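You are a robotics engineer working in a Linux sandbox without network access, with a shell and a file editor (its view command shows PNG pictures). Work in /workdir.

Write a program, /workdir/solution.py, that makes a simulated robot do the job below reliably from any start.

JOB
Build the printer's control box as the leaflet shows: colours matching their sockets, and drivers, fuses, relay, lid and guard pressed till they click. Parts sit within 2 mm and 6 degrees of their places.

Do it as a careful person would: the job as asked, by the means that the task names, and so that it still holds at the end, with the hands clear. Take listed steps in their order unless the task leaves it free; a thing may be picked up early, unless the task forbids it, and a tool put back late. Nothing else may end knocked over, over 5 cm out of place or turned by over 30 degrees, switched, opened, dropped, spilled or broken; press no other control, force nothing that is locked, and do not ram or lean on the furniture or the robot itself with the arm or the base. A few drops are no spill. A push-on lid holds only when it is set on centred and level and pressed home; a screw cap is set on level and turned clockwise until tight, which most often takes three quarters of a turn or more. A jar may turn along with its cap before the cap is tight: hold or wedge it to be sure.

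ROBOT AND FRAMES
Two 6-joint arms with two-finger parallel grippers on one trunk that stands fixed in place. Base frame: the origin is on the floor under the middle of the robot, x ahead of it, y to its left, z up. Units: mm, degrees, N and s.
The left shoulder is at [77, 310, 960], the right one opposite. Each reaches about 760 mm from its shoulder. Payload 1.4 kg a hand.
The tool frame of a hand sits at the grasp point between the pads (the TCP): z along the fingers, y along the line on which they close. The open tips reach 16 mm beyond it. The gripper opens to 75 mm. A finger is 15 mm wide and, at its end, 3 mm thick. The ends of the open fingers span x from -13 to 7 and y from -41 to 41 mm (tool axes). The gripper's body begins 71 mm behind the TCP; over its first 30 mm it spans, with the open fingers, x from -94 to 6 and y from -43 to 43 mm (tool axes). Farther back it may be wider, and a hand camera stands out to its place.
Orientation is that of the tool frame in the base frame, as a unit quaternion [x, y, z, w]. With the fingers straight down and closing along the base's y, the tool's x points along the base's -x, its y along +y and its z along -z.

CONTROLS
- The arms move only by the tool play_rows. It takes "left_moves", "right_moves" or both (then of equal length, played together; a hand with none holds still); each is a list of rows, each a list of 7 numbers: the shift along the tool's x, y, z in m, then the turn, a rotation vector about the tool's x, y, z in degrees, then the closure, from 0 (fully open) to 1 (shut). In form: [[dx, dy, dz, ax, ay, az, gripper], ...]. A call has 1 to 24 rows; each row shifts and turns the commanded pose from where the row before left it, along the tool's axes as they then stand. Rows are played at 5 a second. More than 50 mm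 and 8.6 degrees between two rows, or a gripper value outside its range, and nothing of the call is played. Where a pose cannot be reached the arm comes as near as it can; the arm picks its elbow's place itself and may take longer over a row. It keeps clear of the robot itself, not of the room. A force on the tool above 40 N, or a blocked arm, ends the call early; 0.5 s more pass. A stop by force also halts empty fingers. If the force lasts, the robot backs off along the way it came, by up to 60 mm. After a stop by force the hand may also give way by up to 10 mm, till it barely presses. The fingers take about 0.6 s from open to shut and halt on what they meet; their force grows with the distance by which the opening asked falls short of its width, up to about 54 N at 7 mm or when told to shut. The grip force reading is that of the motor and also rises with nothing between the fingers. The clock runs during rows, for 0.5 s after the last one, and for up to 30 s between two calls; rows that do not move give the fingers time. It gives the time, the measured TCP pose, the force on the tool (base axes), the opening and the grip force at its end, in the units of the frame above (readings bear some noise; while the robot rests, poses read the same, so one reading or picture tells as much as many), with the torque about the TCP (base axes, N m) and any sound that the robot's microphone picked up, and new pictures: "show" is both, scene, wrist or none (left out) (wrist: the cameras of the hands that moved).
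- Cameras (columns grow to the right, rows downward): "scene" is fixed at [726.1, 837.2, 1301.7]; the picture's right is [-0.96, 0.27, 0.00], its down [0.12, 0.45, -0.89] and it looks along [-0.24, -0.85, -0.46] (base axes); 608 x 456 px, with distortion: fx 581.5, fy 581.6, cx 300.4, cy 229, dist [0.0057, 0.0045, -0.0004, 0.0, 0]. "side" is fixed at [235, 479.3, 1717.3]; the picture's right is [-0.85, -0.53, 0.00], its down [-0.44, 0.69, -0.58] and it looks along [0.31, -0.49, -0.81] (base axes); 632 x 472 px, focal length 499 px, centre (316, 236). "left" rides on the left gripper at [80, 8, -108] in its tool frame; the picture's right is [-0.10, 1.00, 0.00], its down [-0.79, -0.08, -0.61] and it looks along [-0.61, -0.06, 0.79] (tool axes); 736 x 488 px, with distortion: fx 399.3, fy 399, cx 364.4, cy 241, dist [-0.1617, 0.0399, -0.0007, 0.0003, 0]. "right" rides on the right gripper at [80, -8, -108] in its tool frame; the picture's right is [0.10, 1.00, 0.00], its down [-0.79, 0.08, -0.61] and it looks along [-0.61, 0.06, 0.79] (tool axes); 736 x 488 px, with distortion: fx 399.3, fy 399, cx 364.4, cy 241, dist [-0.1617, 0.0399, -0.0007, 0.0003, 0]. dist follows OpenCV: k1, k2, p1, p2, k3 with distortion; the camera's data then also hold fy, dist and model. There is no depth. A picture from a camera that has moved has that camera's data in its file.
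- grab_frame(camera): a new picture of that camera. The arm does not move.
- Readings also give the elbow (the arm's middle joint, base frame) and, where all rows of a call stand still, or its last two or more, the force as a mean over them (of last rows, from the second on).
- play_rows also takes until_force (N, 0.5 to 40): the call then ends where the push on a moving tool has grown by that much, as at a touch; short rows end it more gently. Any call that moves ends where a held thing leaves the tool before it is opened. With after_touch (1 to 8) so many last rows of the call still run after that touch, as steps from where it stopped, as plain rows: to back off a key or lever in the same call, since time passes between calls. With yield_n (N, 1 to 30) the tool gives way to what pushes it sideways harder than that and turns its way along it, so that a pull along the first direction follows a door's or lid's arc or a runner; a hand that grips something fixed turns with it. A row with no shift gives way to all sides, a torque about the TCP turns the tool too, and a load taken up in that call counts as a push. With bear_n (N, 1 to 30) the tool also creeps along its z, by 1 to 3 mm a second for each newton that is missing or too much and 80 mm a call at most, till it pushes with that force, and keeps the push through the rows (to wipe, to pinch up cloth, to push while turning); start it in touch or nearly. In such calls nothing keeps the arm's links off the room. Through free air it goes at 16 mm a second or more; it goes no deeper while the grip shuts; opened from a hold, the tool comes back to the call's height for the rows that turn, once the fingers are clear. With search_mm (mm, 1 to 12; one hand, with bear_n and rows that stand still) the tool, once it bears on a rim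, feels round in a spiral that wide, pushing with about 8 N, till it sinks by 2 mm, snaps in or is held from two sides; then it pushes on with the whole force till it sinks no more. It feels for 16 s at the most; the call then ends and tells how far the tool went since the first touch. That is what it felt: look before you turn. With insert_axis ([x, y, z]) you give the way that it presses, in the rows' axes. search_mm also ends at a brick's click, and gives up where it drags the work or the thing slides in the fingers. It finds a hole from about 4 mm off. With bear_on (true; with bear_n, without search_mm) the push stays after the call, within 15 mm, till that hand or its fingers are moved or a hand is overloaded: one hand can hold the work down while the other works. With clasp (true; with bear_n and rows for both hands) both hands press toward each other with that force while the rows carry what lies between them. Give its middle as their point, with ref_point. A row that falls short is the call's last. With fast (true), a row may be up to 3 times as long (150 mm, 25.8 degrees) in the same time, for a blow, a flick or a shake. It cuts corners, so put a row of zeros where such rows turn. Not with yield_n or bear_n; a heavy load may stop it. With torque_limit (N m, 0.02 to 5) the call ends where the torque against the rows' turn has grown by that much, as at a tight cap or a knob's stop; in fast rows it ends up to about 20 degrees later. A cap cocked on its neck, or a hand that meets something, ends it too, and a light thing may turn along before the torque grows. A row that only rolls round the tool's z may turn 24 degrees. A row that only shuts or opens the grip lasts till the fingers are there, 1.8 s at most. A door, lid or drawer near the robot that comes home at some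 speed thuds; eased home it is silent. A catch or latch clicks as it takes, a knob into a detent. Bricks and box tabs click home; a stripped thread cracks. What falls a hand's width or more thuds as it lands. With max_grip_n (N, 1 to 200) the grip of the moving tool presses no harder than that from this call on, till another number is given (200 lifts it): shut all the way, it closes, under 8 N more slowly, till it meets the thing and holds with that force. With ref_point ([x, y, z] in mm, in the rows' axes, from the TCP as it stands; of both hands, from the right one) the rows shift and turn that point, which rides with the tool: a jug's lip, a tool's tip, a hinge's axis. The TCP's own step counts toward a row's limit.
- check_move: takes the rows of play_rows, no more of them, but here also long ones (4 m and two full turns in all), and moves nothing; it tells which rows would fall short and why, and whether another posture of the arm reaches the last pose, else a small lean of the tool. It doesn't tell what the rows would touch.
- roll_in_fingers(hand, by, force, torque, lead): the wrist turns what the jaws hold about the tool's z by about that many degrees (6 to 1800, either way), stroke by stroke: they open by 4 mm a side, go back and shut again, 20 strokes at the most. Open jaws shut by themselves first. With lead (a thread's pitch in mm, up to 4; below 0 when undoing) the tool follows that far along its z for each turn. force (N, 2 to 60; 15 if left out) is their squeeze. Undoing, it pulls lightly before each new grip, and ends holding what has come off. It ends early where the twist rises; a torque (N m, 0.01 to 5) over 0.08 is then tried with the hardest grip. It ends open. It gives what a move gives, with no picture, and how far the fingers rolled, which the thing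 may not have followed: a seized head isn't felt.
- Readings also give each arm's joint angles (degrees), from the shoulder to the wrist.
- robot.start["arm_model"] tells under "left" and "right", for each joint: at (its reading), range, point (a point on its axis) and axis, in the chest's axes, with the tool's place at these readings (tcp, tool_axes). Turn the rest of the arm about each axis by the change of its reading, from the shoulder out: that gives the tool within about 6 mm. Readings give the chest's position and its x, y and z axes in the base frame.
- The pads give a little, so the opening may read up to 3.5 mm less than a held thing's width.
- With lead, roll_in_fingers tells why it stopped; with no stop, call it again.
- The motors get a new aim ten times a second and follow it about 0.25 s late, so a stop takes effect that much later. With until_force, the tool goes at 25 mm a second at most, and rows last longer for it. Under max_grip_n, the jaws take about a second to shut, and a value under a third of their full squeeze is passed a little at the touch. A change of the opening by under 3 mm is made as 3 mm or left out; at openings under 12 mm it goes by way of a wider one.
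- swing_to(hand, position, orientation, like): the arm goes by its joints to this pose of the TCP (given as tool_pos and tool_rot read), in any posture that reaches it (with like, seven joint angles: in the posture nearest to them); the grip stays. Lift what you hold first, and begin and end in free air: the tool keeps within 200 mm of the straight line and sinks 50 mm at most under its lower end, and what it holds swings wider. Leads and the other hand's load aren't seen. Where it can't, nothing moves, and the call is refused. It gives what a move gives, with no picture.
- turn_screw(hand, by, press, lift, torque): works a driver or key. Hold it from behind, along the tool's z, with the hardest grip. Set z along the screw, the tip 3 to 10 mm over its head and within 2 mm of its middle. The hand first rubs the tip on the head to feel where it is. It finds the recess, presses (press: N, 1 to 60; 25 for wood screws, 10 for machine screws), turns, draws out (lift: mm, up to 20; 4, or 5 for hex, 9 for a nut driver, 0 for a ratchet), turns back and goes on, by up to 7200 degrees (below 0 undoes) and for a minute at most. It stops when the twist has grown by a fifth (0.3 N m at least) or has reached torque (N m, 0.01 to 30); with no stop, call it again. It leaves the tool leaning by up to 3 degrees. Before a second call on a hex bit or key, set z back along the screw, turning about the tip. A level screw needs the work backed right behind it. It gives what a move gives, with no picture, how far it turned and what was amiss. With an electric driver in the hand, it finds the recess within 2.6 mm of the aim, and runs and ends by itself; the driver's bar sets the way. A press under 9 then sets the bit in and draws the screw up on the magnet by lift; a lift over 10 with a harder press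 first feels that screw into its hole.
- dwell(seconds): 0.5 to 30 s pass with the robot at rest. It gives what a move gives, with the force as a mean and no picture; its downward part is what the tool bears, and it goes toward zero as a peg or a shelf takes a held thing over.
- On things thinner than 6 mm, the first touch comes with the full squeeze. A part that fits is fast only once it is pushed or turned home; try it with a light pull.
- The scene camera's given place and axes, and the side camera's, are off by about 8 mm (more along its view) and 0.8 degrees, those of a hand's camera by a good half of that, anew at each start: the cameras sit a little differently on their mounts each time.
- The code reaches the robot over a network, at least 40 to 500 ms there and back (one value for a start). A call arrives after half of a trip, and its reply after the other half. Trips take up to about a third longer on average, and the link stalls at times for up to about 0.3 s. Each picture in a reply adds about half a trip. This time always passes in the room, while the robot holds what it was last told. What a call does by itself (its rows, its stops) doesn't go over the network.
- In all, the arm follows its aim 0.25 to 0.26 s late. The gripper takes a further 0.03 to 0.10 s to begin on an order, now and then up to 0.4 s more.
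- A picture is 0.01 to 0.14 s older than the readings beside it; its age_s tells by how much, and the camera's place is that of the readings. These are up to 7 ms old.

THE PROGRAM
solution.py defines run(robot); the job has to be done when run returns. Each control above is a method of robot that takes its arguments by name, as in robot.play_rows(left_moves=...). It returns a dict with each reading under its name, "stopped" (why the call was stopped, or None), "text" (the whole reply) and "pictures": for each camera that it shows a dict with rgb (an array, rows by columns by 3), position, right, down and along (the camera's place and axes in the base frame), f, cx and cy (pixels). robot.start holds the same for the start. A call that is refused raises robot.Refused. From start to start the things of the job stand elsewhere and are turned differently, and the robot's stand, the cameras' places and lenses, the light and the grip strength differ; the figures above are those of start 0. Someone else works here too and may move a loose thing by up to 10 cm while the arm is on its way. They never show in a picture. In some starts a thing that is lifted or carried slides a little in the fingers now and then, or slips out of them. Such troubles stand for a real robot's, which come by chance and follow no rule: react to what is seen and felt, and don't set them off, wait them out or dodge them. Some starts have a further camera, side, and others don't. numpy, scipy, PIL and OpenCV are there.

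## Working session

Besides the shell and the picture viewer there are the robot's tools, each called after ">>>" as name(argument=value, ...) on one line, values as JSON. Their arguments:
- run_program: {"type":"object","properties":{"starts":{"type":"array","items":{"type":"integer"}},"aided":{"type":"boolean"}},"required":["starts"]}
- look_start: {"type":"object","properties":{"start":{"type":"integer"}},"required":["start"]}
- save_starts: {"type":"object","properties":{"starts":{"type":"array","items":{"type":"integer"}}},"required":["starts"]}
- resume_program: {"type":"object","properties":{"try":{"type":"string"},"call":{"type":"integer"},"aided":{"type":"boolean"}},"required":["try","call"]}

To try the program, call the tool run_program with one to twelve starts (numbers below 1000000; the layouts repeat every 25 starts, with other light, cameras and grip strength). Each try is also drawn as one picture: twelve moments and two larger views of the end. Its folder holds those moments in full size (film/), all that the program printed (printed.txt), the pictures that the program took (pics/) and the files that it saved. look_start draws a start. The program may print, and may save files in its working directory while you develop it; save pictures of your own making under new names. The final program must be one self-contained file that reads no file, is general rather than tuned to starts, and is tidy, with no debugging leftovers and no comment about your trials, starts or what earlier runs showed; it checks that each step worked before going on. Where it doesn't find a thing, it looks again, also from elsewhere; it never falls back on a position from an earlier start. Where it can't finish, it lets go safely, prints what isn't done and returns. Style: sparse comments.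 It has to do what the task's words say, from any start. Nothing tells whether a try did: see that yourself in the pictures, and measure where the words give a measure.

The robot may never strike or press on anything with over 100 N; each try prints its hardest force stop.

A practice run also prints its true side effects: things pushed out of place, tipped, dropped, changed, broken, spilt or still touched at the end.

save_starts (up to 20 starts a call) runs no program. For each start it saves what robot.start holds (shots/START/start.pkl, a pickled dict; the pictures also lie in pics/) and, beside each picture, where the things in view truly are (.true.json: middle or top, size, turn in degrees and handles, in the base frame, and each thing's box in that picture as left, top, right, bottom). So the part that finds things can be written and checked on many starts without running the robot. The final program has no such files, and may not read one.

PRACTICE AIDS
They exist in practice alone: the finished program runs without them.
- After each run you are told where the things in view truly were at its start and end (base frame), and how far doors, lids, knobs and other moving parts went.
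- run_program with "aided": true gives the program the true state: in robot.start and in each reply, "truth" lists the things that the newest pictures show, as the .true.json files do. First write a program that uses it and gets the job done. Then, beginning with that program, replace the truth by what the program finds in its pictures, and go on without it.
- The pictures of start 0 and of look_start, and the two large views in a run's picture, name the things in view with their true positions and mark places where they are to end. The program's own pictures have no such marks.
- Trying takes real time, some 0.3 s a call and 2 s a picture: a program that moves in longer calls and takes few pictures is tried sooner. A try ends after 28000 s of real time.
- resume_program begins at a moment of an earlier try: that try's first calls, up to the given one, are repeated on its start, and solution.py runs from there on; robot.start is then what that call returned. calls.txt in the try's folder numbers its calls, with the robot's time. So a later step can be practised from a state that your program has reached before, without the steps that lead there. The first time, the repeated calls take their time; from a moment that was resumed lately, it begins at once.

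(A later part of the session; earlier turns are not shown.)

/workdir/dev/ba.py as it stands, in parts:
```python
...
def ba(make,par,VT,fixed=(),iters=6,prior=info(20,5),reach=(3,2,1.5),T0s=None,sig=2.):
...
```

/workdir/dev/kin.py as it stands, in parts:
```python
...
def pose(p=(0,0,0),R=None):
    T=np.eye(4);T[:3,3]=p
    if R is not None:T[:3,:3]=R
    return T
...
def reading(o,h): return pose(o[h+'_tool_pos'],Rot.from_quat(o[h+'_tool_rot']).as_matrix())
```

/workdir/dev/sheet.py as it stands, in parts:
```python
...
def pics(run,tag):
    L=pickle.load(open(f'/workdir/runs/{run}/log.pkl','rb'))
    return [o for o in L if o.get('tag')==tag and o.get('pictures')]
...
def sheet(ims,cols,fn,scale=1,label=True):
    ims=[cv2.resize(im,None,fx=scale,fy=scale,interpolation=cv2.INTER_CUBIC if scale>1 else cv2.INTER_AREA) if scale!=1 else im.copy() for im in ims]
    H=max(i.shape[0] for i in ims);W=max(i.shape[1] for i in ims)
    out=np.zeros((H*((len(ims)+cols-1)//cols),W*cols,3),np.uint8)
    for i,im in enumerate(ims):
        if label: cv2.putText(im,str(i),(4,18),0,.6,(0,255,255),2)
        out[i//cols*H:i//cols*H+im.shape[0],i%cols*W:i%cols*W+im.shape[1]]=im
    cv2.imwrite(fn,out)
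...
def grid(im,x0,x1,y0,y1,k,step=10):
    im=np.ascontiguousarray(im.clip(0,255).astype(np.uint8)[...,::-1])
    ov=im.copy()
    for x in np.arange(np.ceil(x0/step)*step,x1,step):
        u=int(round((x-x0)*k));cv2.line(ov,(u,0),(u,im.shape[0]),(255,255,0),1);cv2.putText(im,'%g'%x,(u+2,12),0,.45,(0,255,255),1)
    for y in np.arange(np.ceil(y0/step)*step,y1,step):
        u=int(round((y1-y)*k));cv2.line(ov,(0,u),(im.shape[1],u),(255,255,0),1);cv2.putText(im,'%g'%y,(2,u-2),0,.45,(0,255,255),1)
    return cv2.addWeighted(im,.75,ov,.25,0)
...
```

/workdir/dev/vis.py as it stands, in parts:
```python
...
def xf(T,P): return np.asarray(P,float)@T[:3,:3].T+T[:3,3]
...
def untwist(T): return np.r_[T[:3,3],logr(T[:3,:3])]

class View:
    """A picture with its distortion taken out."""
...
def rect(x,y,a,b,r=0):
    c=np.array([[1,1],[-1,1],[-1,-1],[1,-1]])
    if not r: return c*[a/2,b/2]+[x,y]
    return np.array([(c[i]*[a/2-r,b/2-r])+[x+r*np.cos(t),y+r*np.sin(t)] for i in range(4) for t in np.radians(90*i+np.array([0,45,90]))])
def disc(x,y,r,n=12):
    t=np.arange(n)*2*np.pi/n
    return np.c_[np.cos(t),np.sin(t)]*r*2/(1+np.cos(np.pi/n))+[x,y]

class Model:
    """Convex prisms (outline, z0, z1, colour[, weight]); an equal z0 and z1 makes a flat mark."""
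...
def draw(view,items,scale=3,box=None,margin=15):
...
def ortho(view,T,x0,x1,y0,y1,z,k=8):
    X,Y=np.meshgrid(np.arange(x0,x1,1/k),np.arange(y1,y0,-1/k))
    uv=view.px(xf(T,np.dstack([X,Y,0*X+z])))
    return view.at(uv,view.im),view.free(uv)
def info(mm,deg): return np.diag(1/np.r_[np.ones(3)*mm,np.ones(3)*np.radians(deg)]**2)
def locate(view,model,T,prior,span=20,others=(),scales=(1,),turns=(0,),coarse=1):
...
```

View /workdir/v/a.png

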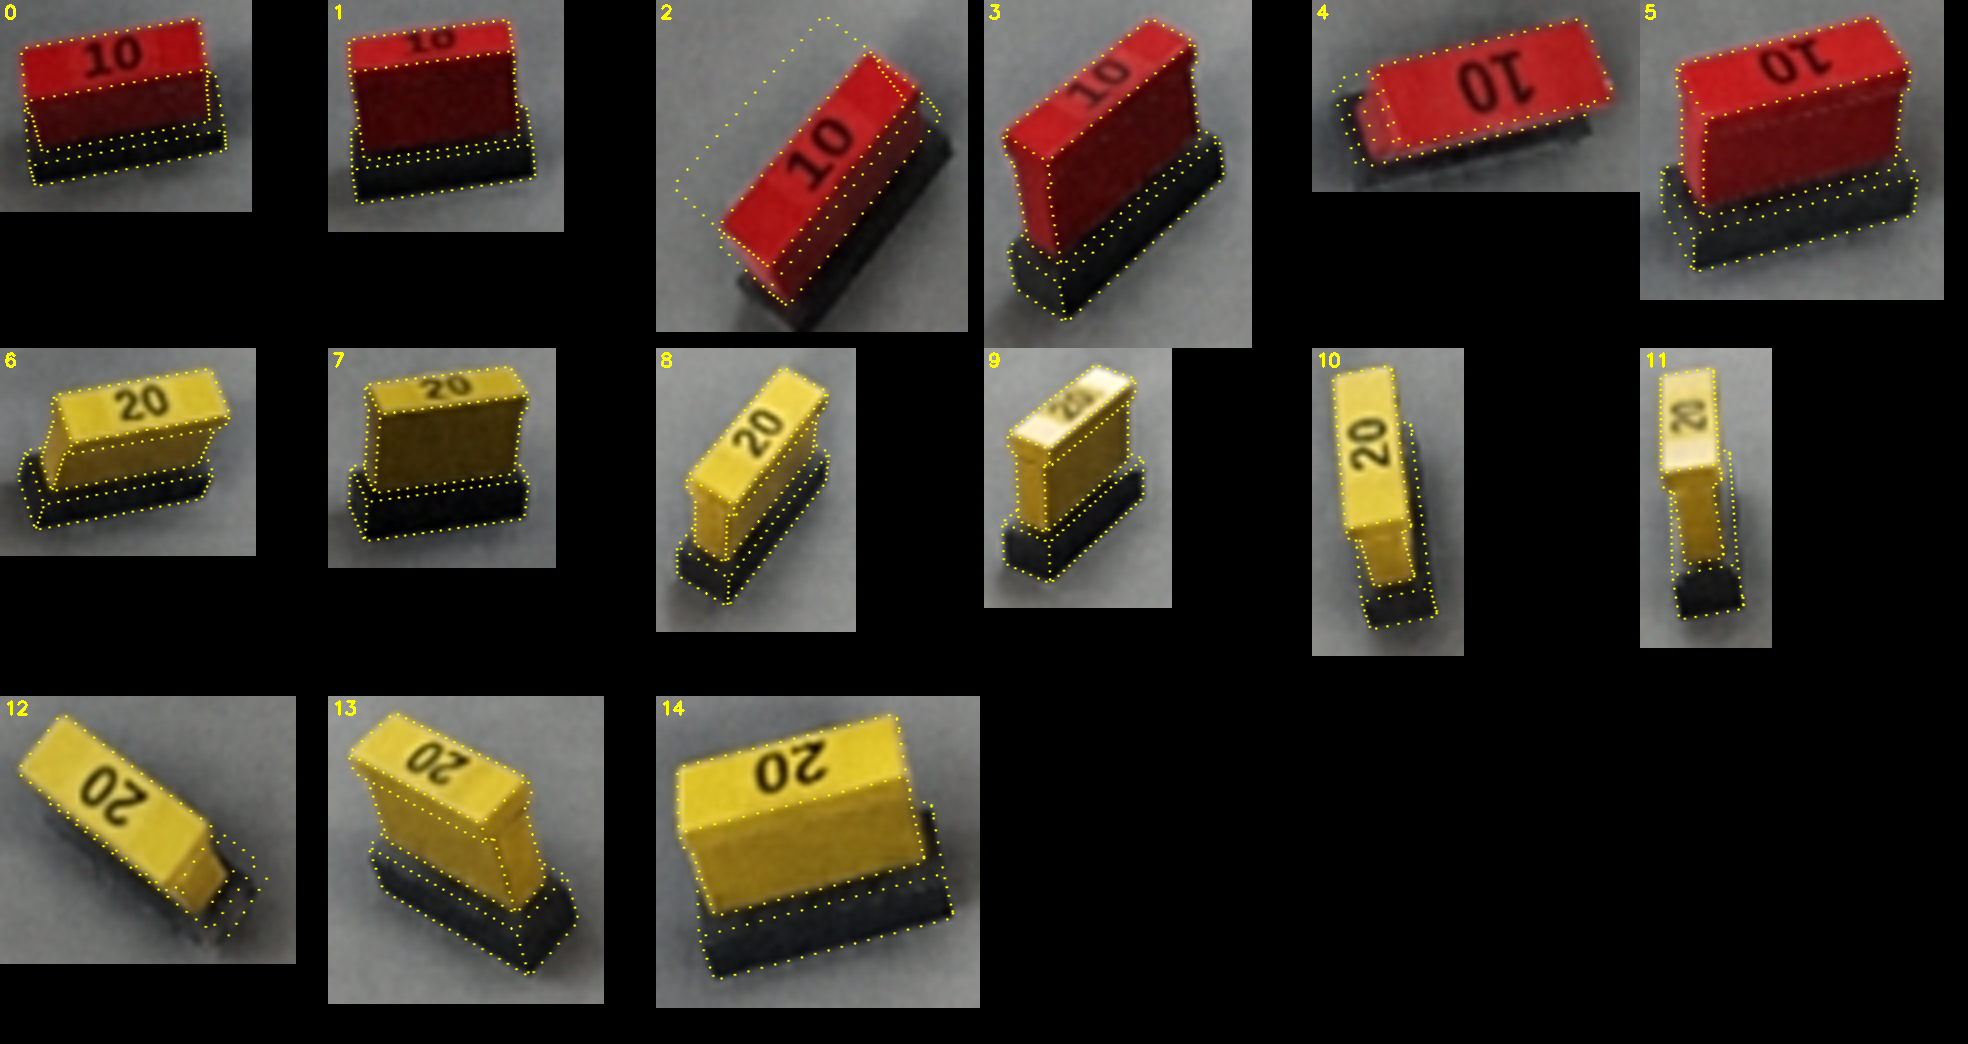

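View /workdir/v/b.png

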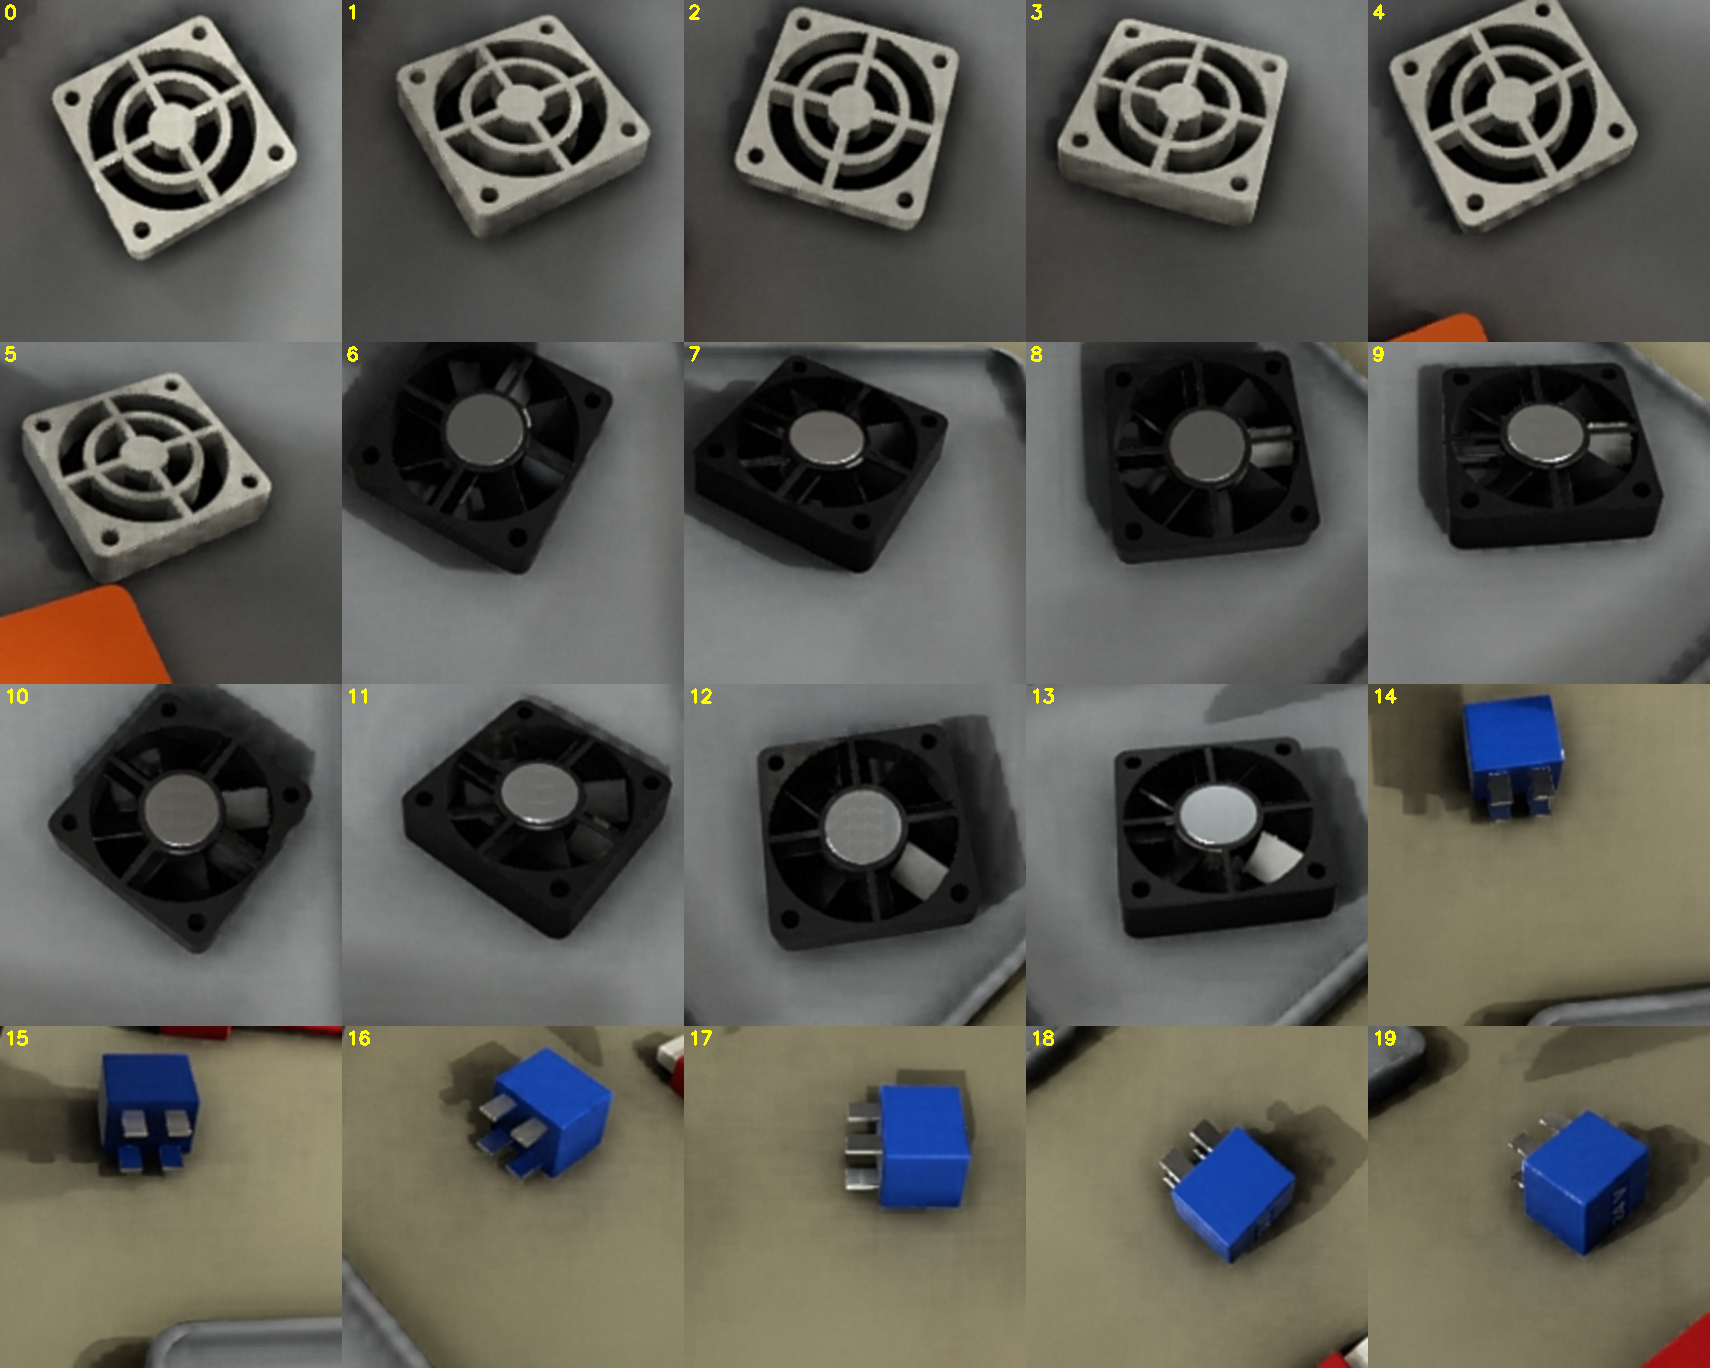

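```bash
cd /workdir; cat > dev/t12.py <<'E'
import sys,time;sys.path.insert(0,'/workdir/dev')
from ba import *;from parts import *
SH=(70,68,62)
def guard(W,H,cr,hx,hr,r1,r2,r3,r4,bw):
    p=[(rect(0,0,W,W,cr),0,H,WHITE)]+[(disc(a*hx,b*hx,hr,10),H,H,SH) for a in(1,-1) for b in(1,-1)]
    p+=[(disc(0,0,r,24),H,H,c) for r,c in((r1,SH),(r2,WHITE),(r3,SH),(r4,WHITE))]+[(rect(0,0,38,bw),H,H,WHITE),(rect(0,0,bw,38),H,H,WHITE)]
    return Model(p,1.6)
def fan(W,H,cr,hx,hr,r1,r2,hz):
    p=[(rect(0,0,W,W,cr),0,H,BLACK)]+[(disc(a*hx,b*hx,hr,10),H,H,DARK) for a in(1,-1) for b in(1,-1)]
    p+=[(disc(0,0,r1,24),H,H,DARK,.5),(disc(0,0,r2,24),H,hz,(130,130,130))]
    return Model(p,1.6)
def relay(W,L,z0,top,bx,by,bw,bt,b0):
    return Model([(rect(0,0,W,L),z0,top,BLUE)]+[(rect(a*bx,b*by,bt,bw),b0,z0,STEEL,.5) for a in(1,-1) for b in(1,-1)],1.2)
out=[]
for tag,make,par,W,fixed in [('guard',guard,dict(W=40,H=9,cr=3,hx=16,hr=1.9,r1=18.3,r2=11.7,r3=10,r4=5,bw=1.8),pose([361,-335,754],Rz(-51)),('W',)),
   ('fan',fan,dict(W=40,H=10,cr=3,hx=16,hr=1.9,r1=18.5,r2=8,hz=10.2),pose([334,-430,754],Rz(150)),('W',)),
   ('relay',relay,dict(W=15.5,L=19,z0=6,top=22,bx=5,by=4,bw=4,bt=.8,b0=0),pose([483,-507,758],Rz(8)@Ry(90))@pose([0,0,-11]),('L','top'))]:
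    M=make(**par);VT=[]
    for o in pics('004_start6',tag):
        v=View(o['pictures']['right']);best=None
        for a in ((0,) if tag!='relay' else range(0,360,15)):
            W1=pose(xf(W,M.centre),Rz(a))@pose(-xf(W,M.centre))@W
            T=inv(v.given)@W1
            r=locate(v,M,T,info(20,5),70,scales=(.92,1,1.08),turns=(-5,0,5) if tag!='relay' else (0,),coarse=2)
            if best is None or r[2]>best[2]: best=r;ba_=a
        T1,H,sc,E=best
        print(tag,ba_,sc,untwist(inv(W)@v.given@T1)*[1,1,1,57,57,57])
        if sc>.3: VT.append((v,T1))
    par,VT=ba(make,par,VT,fixed,iters=8);M=make(**par)
    out+=[draw(v,[(M,T)],2.4,margin=6) for v,T in VT]
sheet(out,5,'v/a.png')
E
python dev/t12.py
```

```text
guard 0 0.5554393562552247 [ 4.97  7.66 -0.76  2.85 -1.27 -3.41]
guard 0 0.608057979452542 [ 6.06  7.82  5.71  3.76 -0.2  -2.61]
guard 0 0.5651908507709471 [11.8   3.85  0.88  3.85 -0.89 -3.34]
guard 0 0.5933872855362246 [ 9.3   6.18  5.51  4.59 -0.52 -2.25]
guard 0 0.5383185790581884 [14.44 -1.45  3.11  3.81 -2.41 -3.35]
guard 0 0.6301461903494184 [10.84  1.02  3.87  3.95 -1.41 -2.9 ]
scores [0.6  0.68 0.61 0.68 0.63 0.69] rms 0.24359504890741368 bias px 0.43344069920193823
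W=40.00, H=8.55, cr=2.45, hx=16.09, hr=1.95, r1=18.23, r2=11.61, r3=10.67, r4=4.89, bw=1.75
fan 0 0.5047865150961814 [-11.92  10.2    3.81  -2.32   4.23  -2.12]
fan 0 0.6510553748120176 [-11.14   7.91   4.36  -2.24   4.12  -1.93]
fan 0 0.5220387921247488 [-12.36   3.92  -0.14  -1.73   2.55  -2.71]
fan 0 0.6355966497141939 [-12.52   2.62   5.58  -2.45   3.13  -1.73]
fan 0 0.5491858435069539 [-8.43 -3.44 -0.94 -2.33  2.53 -2.24]
fan 0 0.6460857484855205 [-9.55 -0.68  5.58 -2.89  2.21 -1.72]
fan 0 0.5951677473727585 [-2.67 -4.59 -0.77 -1.34  1.71 -2.2 ]
fan 0 0.6078926002255812 [-4.56 -1.77  4.86 -2.22  1.93 -2.1 ]
scores [0.56 0.72 0.63 0.76 0.66 0.74 0.74 0.78] rms 0.15377784875542963 bias px 0.15225376665884502
W=40.00, H=9.70, cr=2.62, hx=16.02, hr=1.83, r1=18.80, r2=7.65, hz=9.56
relay 270 0.6576902202623908 [ -0.5  -10.81  12.39  91.76  -4.78   2.32]
relay 90 0.5396592885695549 [ -6.82 -36.26  11.54 -85.86   3.53  -8.67]
relay 90 0.6603363389487934 [ -5.   -34.1   18.26 -87.14  -2.71  -3.59]
relay 270 0.7010125880308511 [-5.99  0.59 19.7  91.12 -4.07  4.94]
relay 270 0.7583765436075564 [ 2.32  8.93 17.22 91.65 -3.15  1.74]
relay 285 0.6927325571838229 [-4.81  7.03 17.37 91.22 -3.29  3.4 ]
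scores [0.68 0.52 0.65 0.75 0.78 0.71] rms 0.20091001277626322 bias px 0.2879275498509304
W=15.15, L=19.00, z0=6.04, top=22.00, bx=5.02, by=4.07, bw=3.96, bt=0.03, b0=-0.46
```

View /workdir/v/a.png

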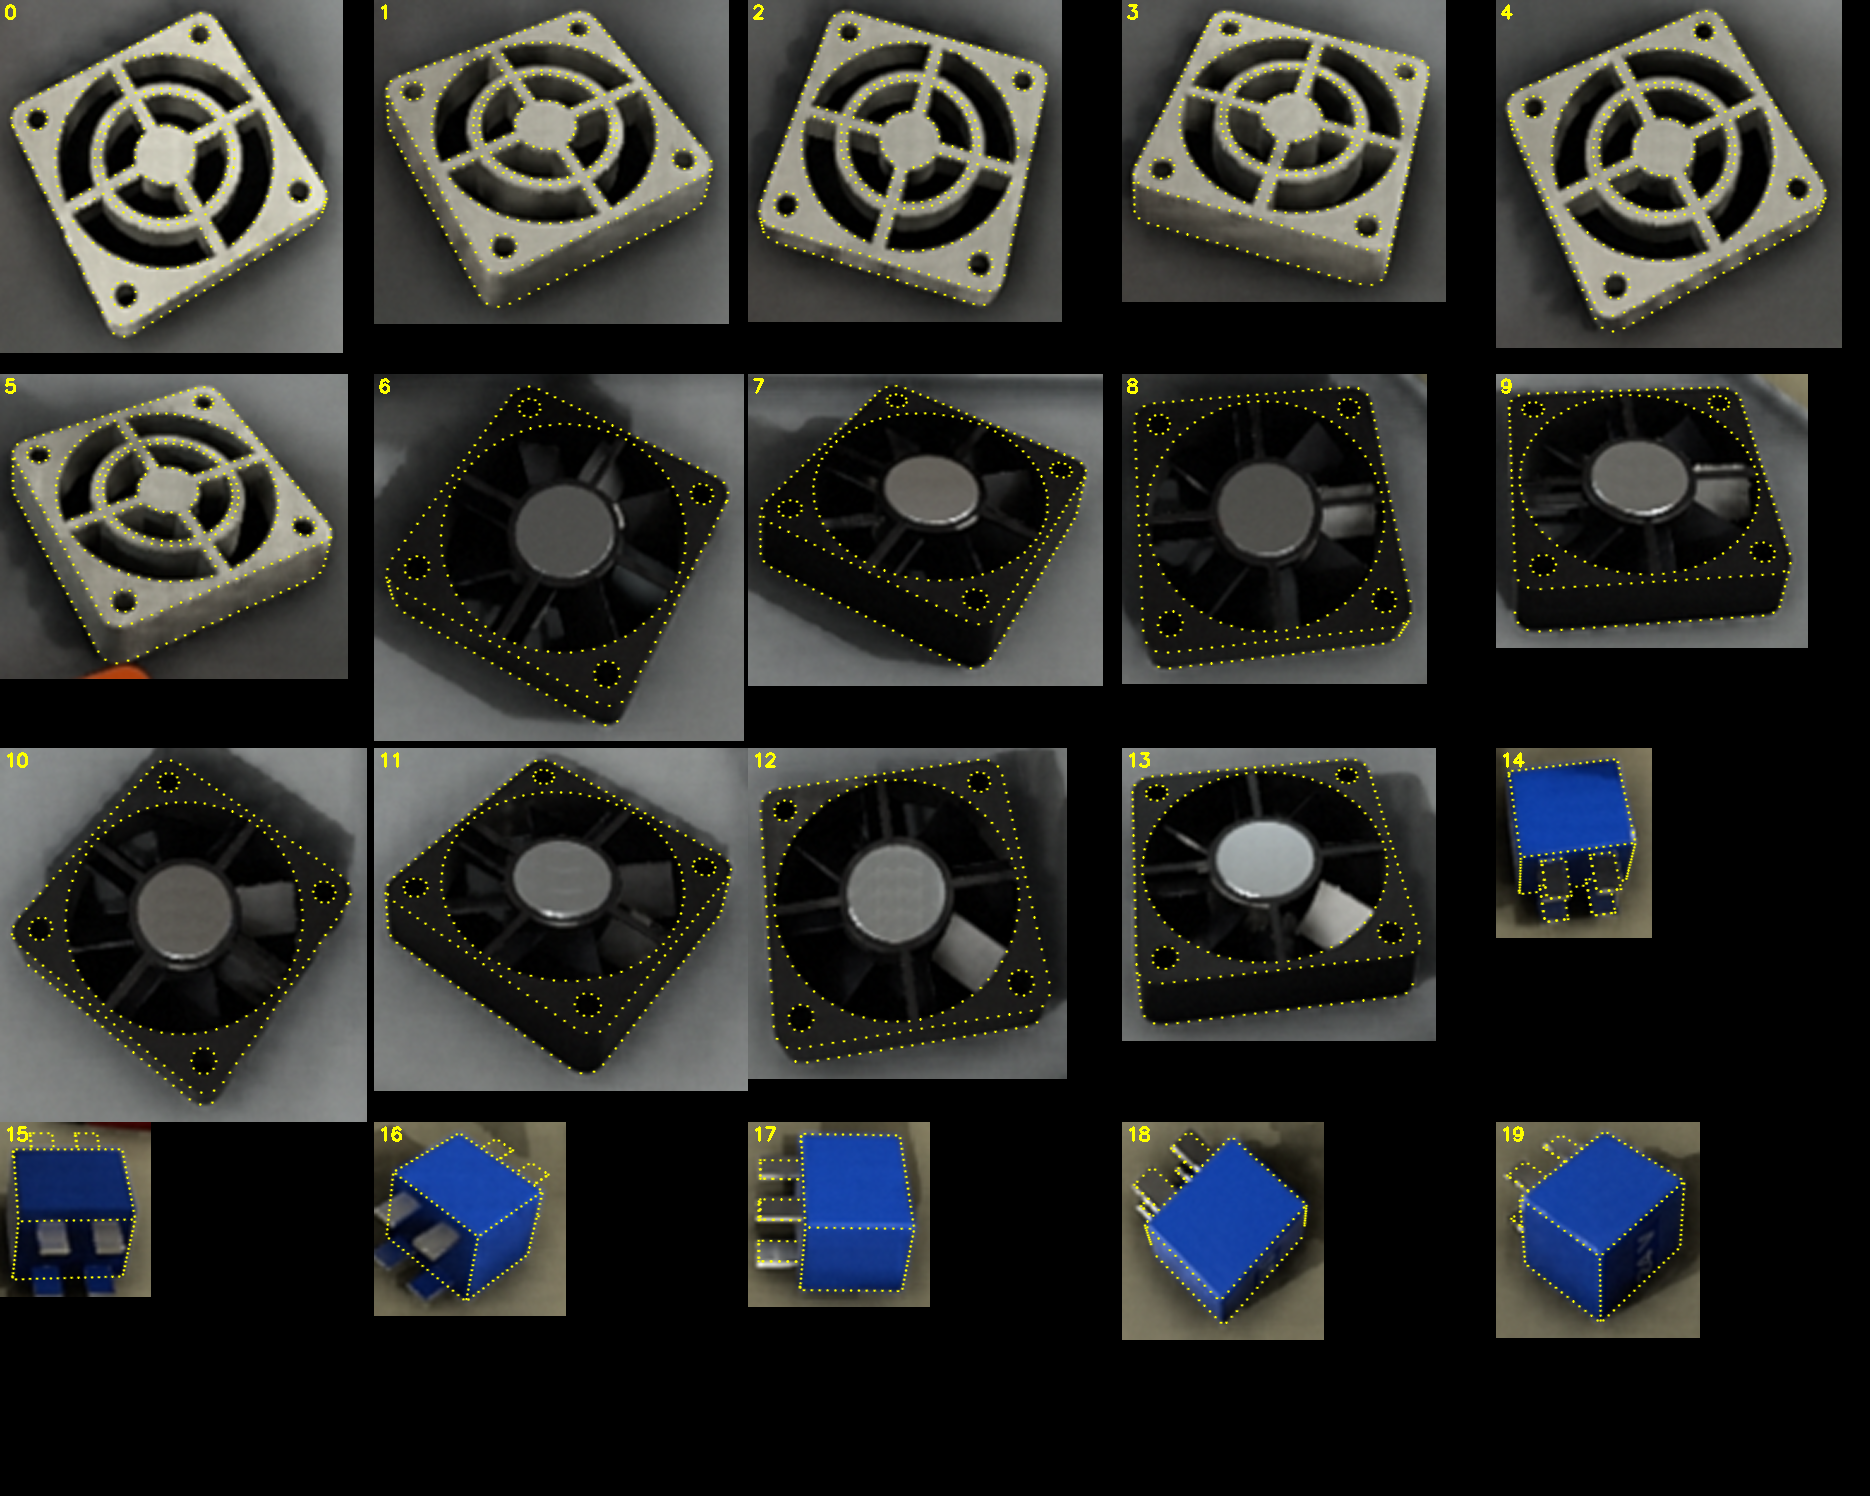

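```bash
cd /workdir; cat > dev/t9.py <<'E'
import sys;sys.path.insert(0,'/workdir/dev')
from ba import *
P=pics('004_start6','fing')
print([o['left_grip_width'] for o in P])
ims=[]
for o in (P[0],P[2],P[4],P[5]):
    v=View(o['pictures']['left']);im=(255*(v.im.clip(0,255)/255)**.55).astype(np.uint8)[::-1,::-1,::-1][:360,60:760]
    ims.append(np.ascontiguousarray(im))
sheet(ims,2,'v/a.png',1.4)
E
python dev/t9.py
```

```text
[74.9, 59.8, 45.1, 30.1, 15.0, 0.0]
```

View /workdir/v/a.png

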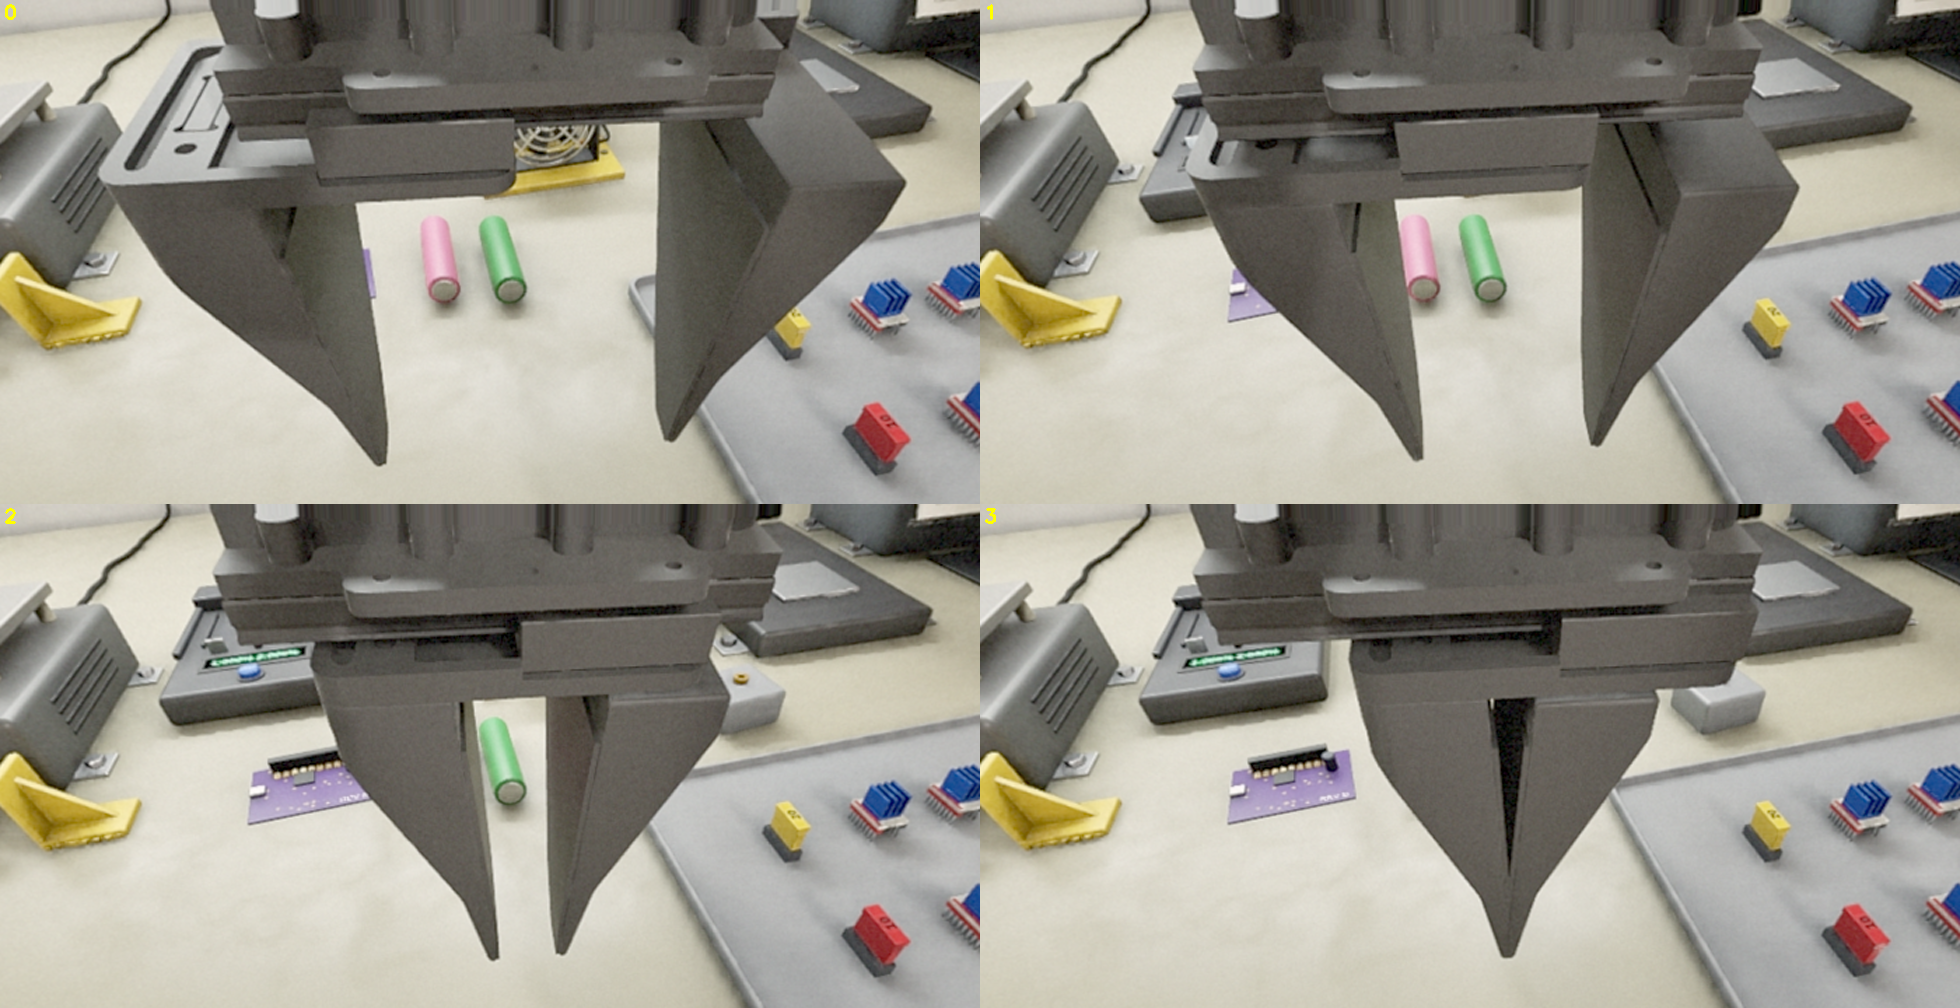

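```bash
cd /workdir; cat > dev/t13.py <<'E'
import sys;sys.path.insert(0,'/workdir/dev')
from ba import *
P=pics('004_start6','fing');v=View(P[0]['pictures']['left'])
E0=inv(reading(P[0],'left'))@v.given;print(E0,v.size)
def ray(x,y):
    u=v.size[0]-1-(x/1.4+60);w=v.size[1]-1-y/1.4
    d=E0[:3,:3]@v.ray([u,w]);return d/np.linalg.norm(d)
def tri(obs,s):
    A=np.zeros((3,3));b=np.zeros(3)
    for w,(x,y) in obs:
        d=ray(x,y);o=E0[:3,3]-[0,s*w/2,0];M=np.eye(3)-np.outer(d,d);A+=M;b+=M@o
    return np.linalg.solve(A,b)
W=(74.9,45.1,0)
for n,s,p in(('Ltip',1,[(382,463),(438,459),(527,452)]),('Lk1',1,[(333,410),(398,403),(503,393)]),('Lk2',1,[(170,272),(250,262),(392,248)]),('Lc',1,[(102,178),(212,175),(370,150)]),
  ('Rtip',-1,[(670,440),(618,444),(527,452)]),('Rk1',-1,[(708,385),(648,388),(555,391)]),('Rk2',-1,[(885,218),(803,222),(670,232)]),('Rc',-1,[(905,182),(818,187),(677,197)]),
  ('Lb1',1,[(386,420),(441,415)]),('Rb1',-1,[(657,405),(603,405)]),('Rb2',-1,[(660,122),(609,122)])):
    print(n,tri(list(zip(W,p)),s))
for x,y in((358,203),(515,185),(215,70),(765,115),(780,40),(515,122),(240,135)):
    d=ray(x,y);o=E0[:3,3];print(x,y,o+d*(6-o[0])/d[0],o+d*(-71-o[2])/d[2])
E
python dev/t13.py
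```

```text
[[  -0.1    -0.79   -0.61   79.87]
 [   1.     -0.08   -0.06    7.85]
 [  -0.     -0.61    0.79 -108.13]
 [   0.      0.      0.      1.  ]] (864, 552)
Ltip [ 3.87 -0.12 16.84]
Lk1 [ 4.52  5.37 -9.1 ]
Lk2 [  1.06  22.98 -46.92]
Lc [  2.97  22.2  -64.95]
Rtip [ 5.62 -0.35 14.32]
Rk1 [ 0.11 -7.38 -1.73]
Rk2 [  5.01 -23.93 -50.8 ]
Rc [  5.15 -23.6  -57.55]
Lb1 [-9.98 -0.62 16.99]
Rb1 [-6.49  0.53 14.49]
Rb2 [-74.68  -9.13 -28.55]
358 203 [  6.    25.07 -60.11] [ 22.76  21.16 -71.  ]
515 185 [  6.     1.94 -61.58] [ 20.95   3.13 -71.  ]
215 70 [  6.    37.43 -78.95] [-14.13  45.49 -71.  ]
765 115 [  6.   -32.99 -70.15] [  7.66 -32.07 -71.  ]
780 40 [  6.   -31.62 -79.6 ] [-16.25 -43.51 -71.  ]
515 122 [  6.     1.8  -70.92] [  6.15   1.82 -71.  ]
240 135 [  6.    37.65 -71.03] [  5.94  37.67 -71.  ]
```

```bash
cd /workdir; cat > dev/t9.py <<'E'
import sys;sys.path.insert(0,'/workdir/dev')
from ba import *
P=pics('005_start0','lookL');print(len(P))
ims=[]
for o in P:
    print(o['hand'],list(o['pictures']),o['left_tool_pos'],o['right_tool_pos'],o['left_grip_width'])
    for k in o['pictures']:
        if k=='right': ims.append((255*(up(o,'right')/255)**.6).astype(np.uint8))
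sheet(ims[:6],3,'v/a.png',.85)
E
python dev/t9.py
```

```text
16
right ['right'] [418.4, 28.9, 836.0] [379.2, -110.4, 895.7] 75.0
right ['right'] [418.5, 28.9, 837.2] [379.1, -110.6, 895.7] 15.2
right ['right'] [421.7, 30.7, 837.4] [379.0, -110.7, 895.6] 74.8
right ['right'] [422.3, 29.9, 837.5] [378.8, -110.9, 895.6] 15.2
right ['right'] [422.6, 30.0, 837.5] [378.7, -111.2, 895.6] 75.0
right ['right'] [421.6, 30.5, 837.0] [378.6, -111.4, 895.6] 14.5
right ['right'] [415.1, 37.6, 814.3] [378.5, -111.4, 895.6] 74.8
right ['right'] [416.9, 36.0, 815.9] [378.4, -111.5, 895.6] 15.4
right ['right'] [416.5, 35.8, 816.0] [378.4, -111.6, 895.6] 75.0
right ['right'] [416.4, 35.7, 816.3] [378.3, -111.7, 895.6] 14.5
right ['right'] [414.6, 32.1, 817.4] [378.1, -111.8, 895.7] 74.6
right ['right'] [415.0, 32.2, 817.8] [378.1, -111.8, 895.7] 15.4
right ['right'] [416.0, 32.6, 818.4] [378.0, -111.9, 895.7] 75.0
right ['right'] [415.6, 33.0, 818.4] [378.0, -111.9, 895.7] 15.4
right ['right'] [435.4, 43.4, 816.6] [377.9, -112.0, 895.8] 75.0
right ['right'] [435.6, 43.5, 816.4] [377.9, -112.0, 895.8] 15.2
```

View /workdir/v/a.png

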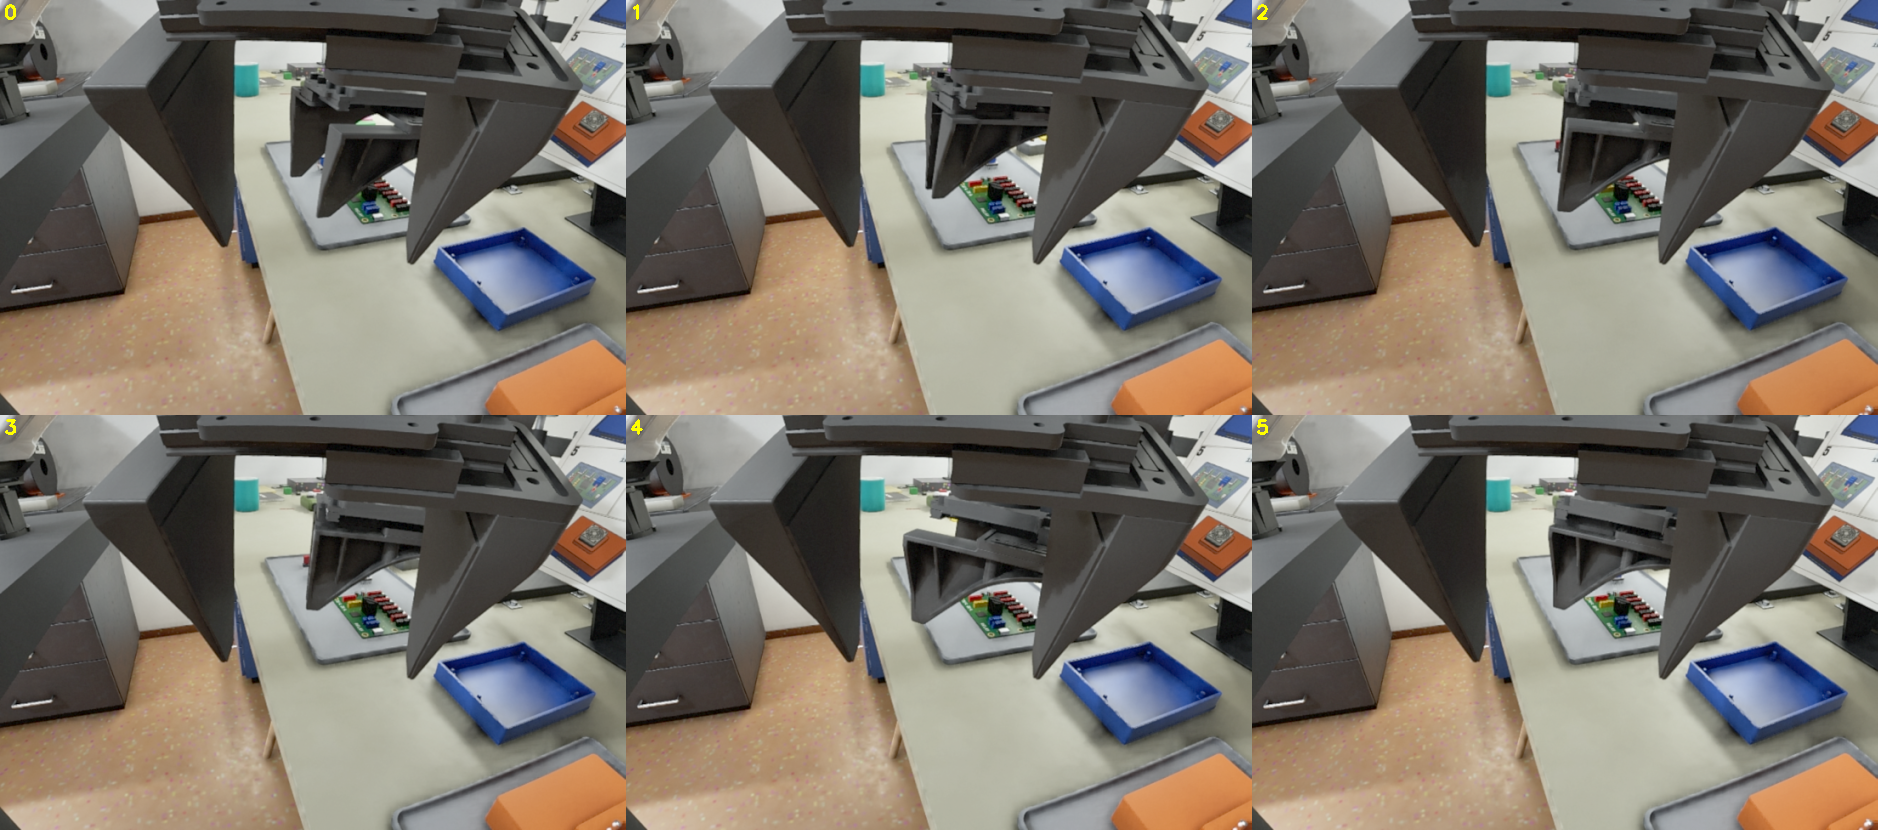

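```bash
cd /workdir; cat > dev/t9.py <<'E'
import sys;sys.path.insert(0,'/workdir/dev')
from ba import *
P=pics('005_start0','lookL');ims=[]
for i in (2,3,4,8,10,12):
    o=P[i];v=View(o['pictures']['right']);v.im=255*(v.im.clip(0,255)/255)**.55
    T=inv(v.given)@reading(o,'left')@pose([0,0,0],np.array([[1,0,0],[0,0,1],[0,-1,0.]]))
    # plane y=const in tool; x right, -z up
    w=o['left_grip_width']/2
    s=np.sign(xf(inv(T),[0,0,0])[2])
    im,ok=ortho(v,T,-90,30,-45,70,s*w,5);ims.append(grid(im,-90,30,-45,70,5))
sheet(ims,3,'v/a.png')
E
python dev/t9.py
```

```text
(no output)
```

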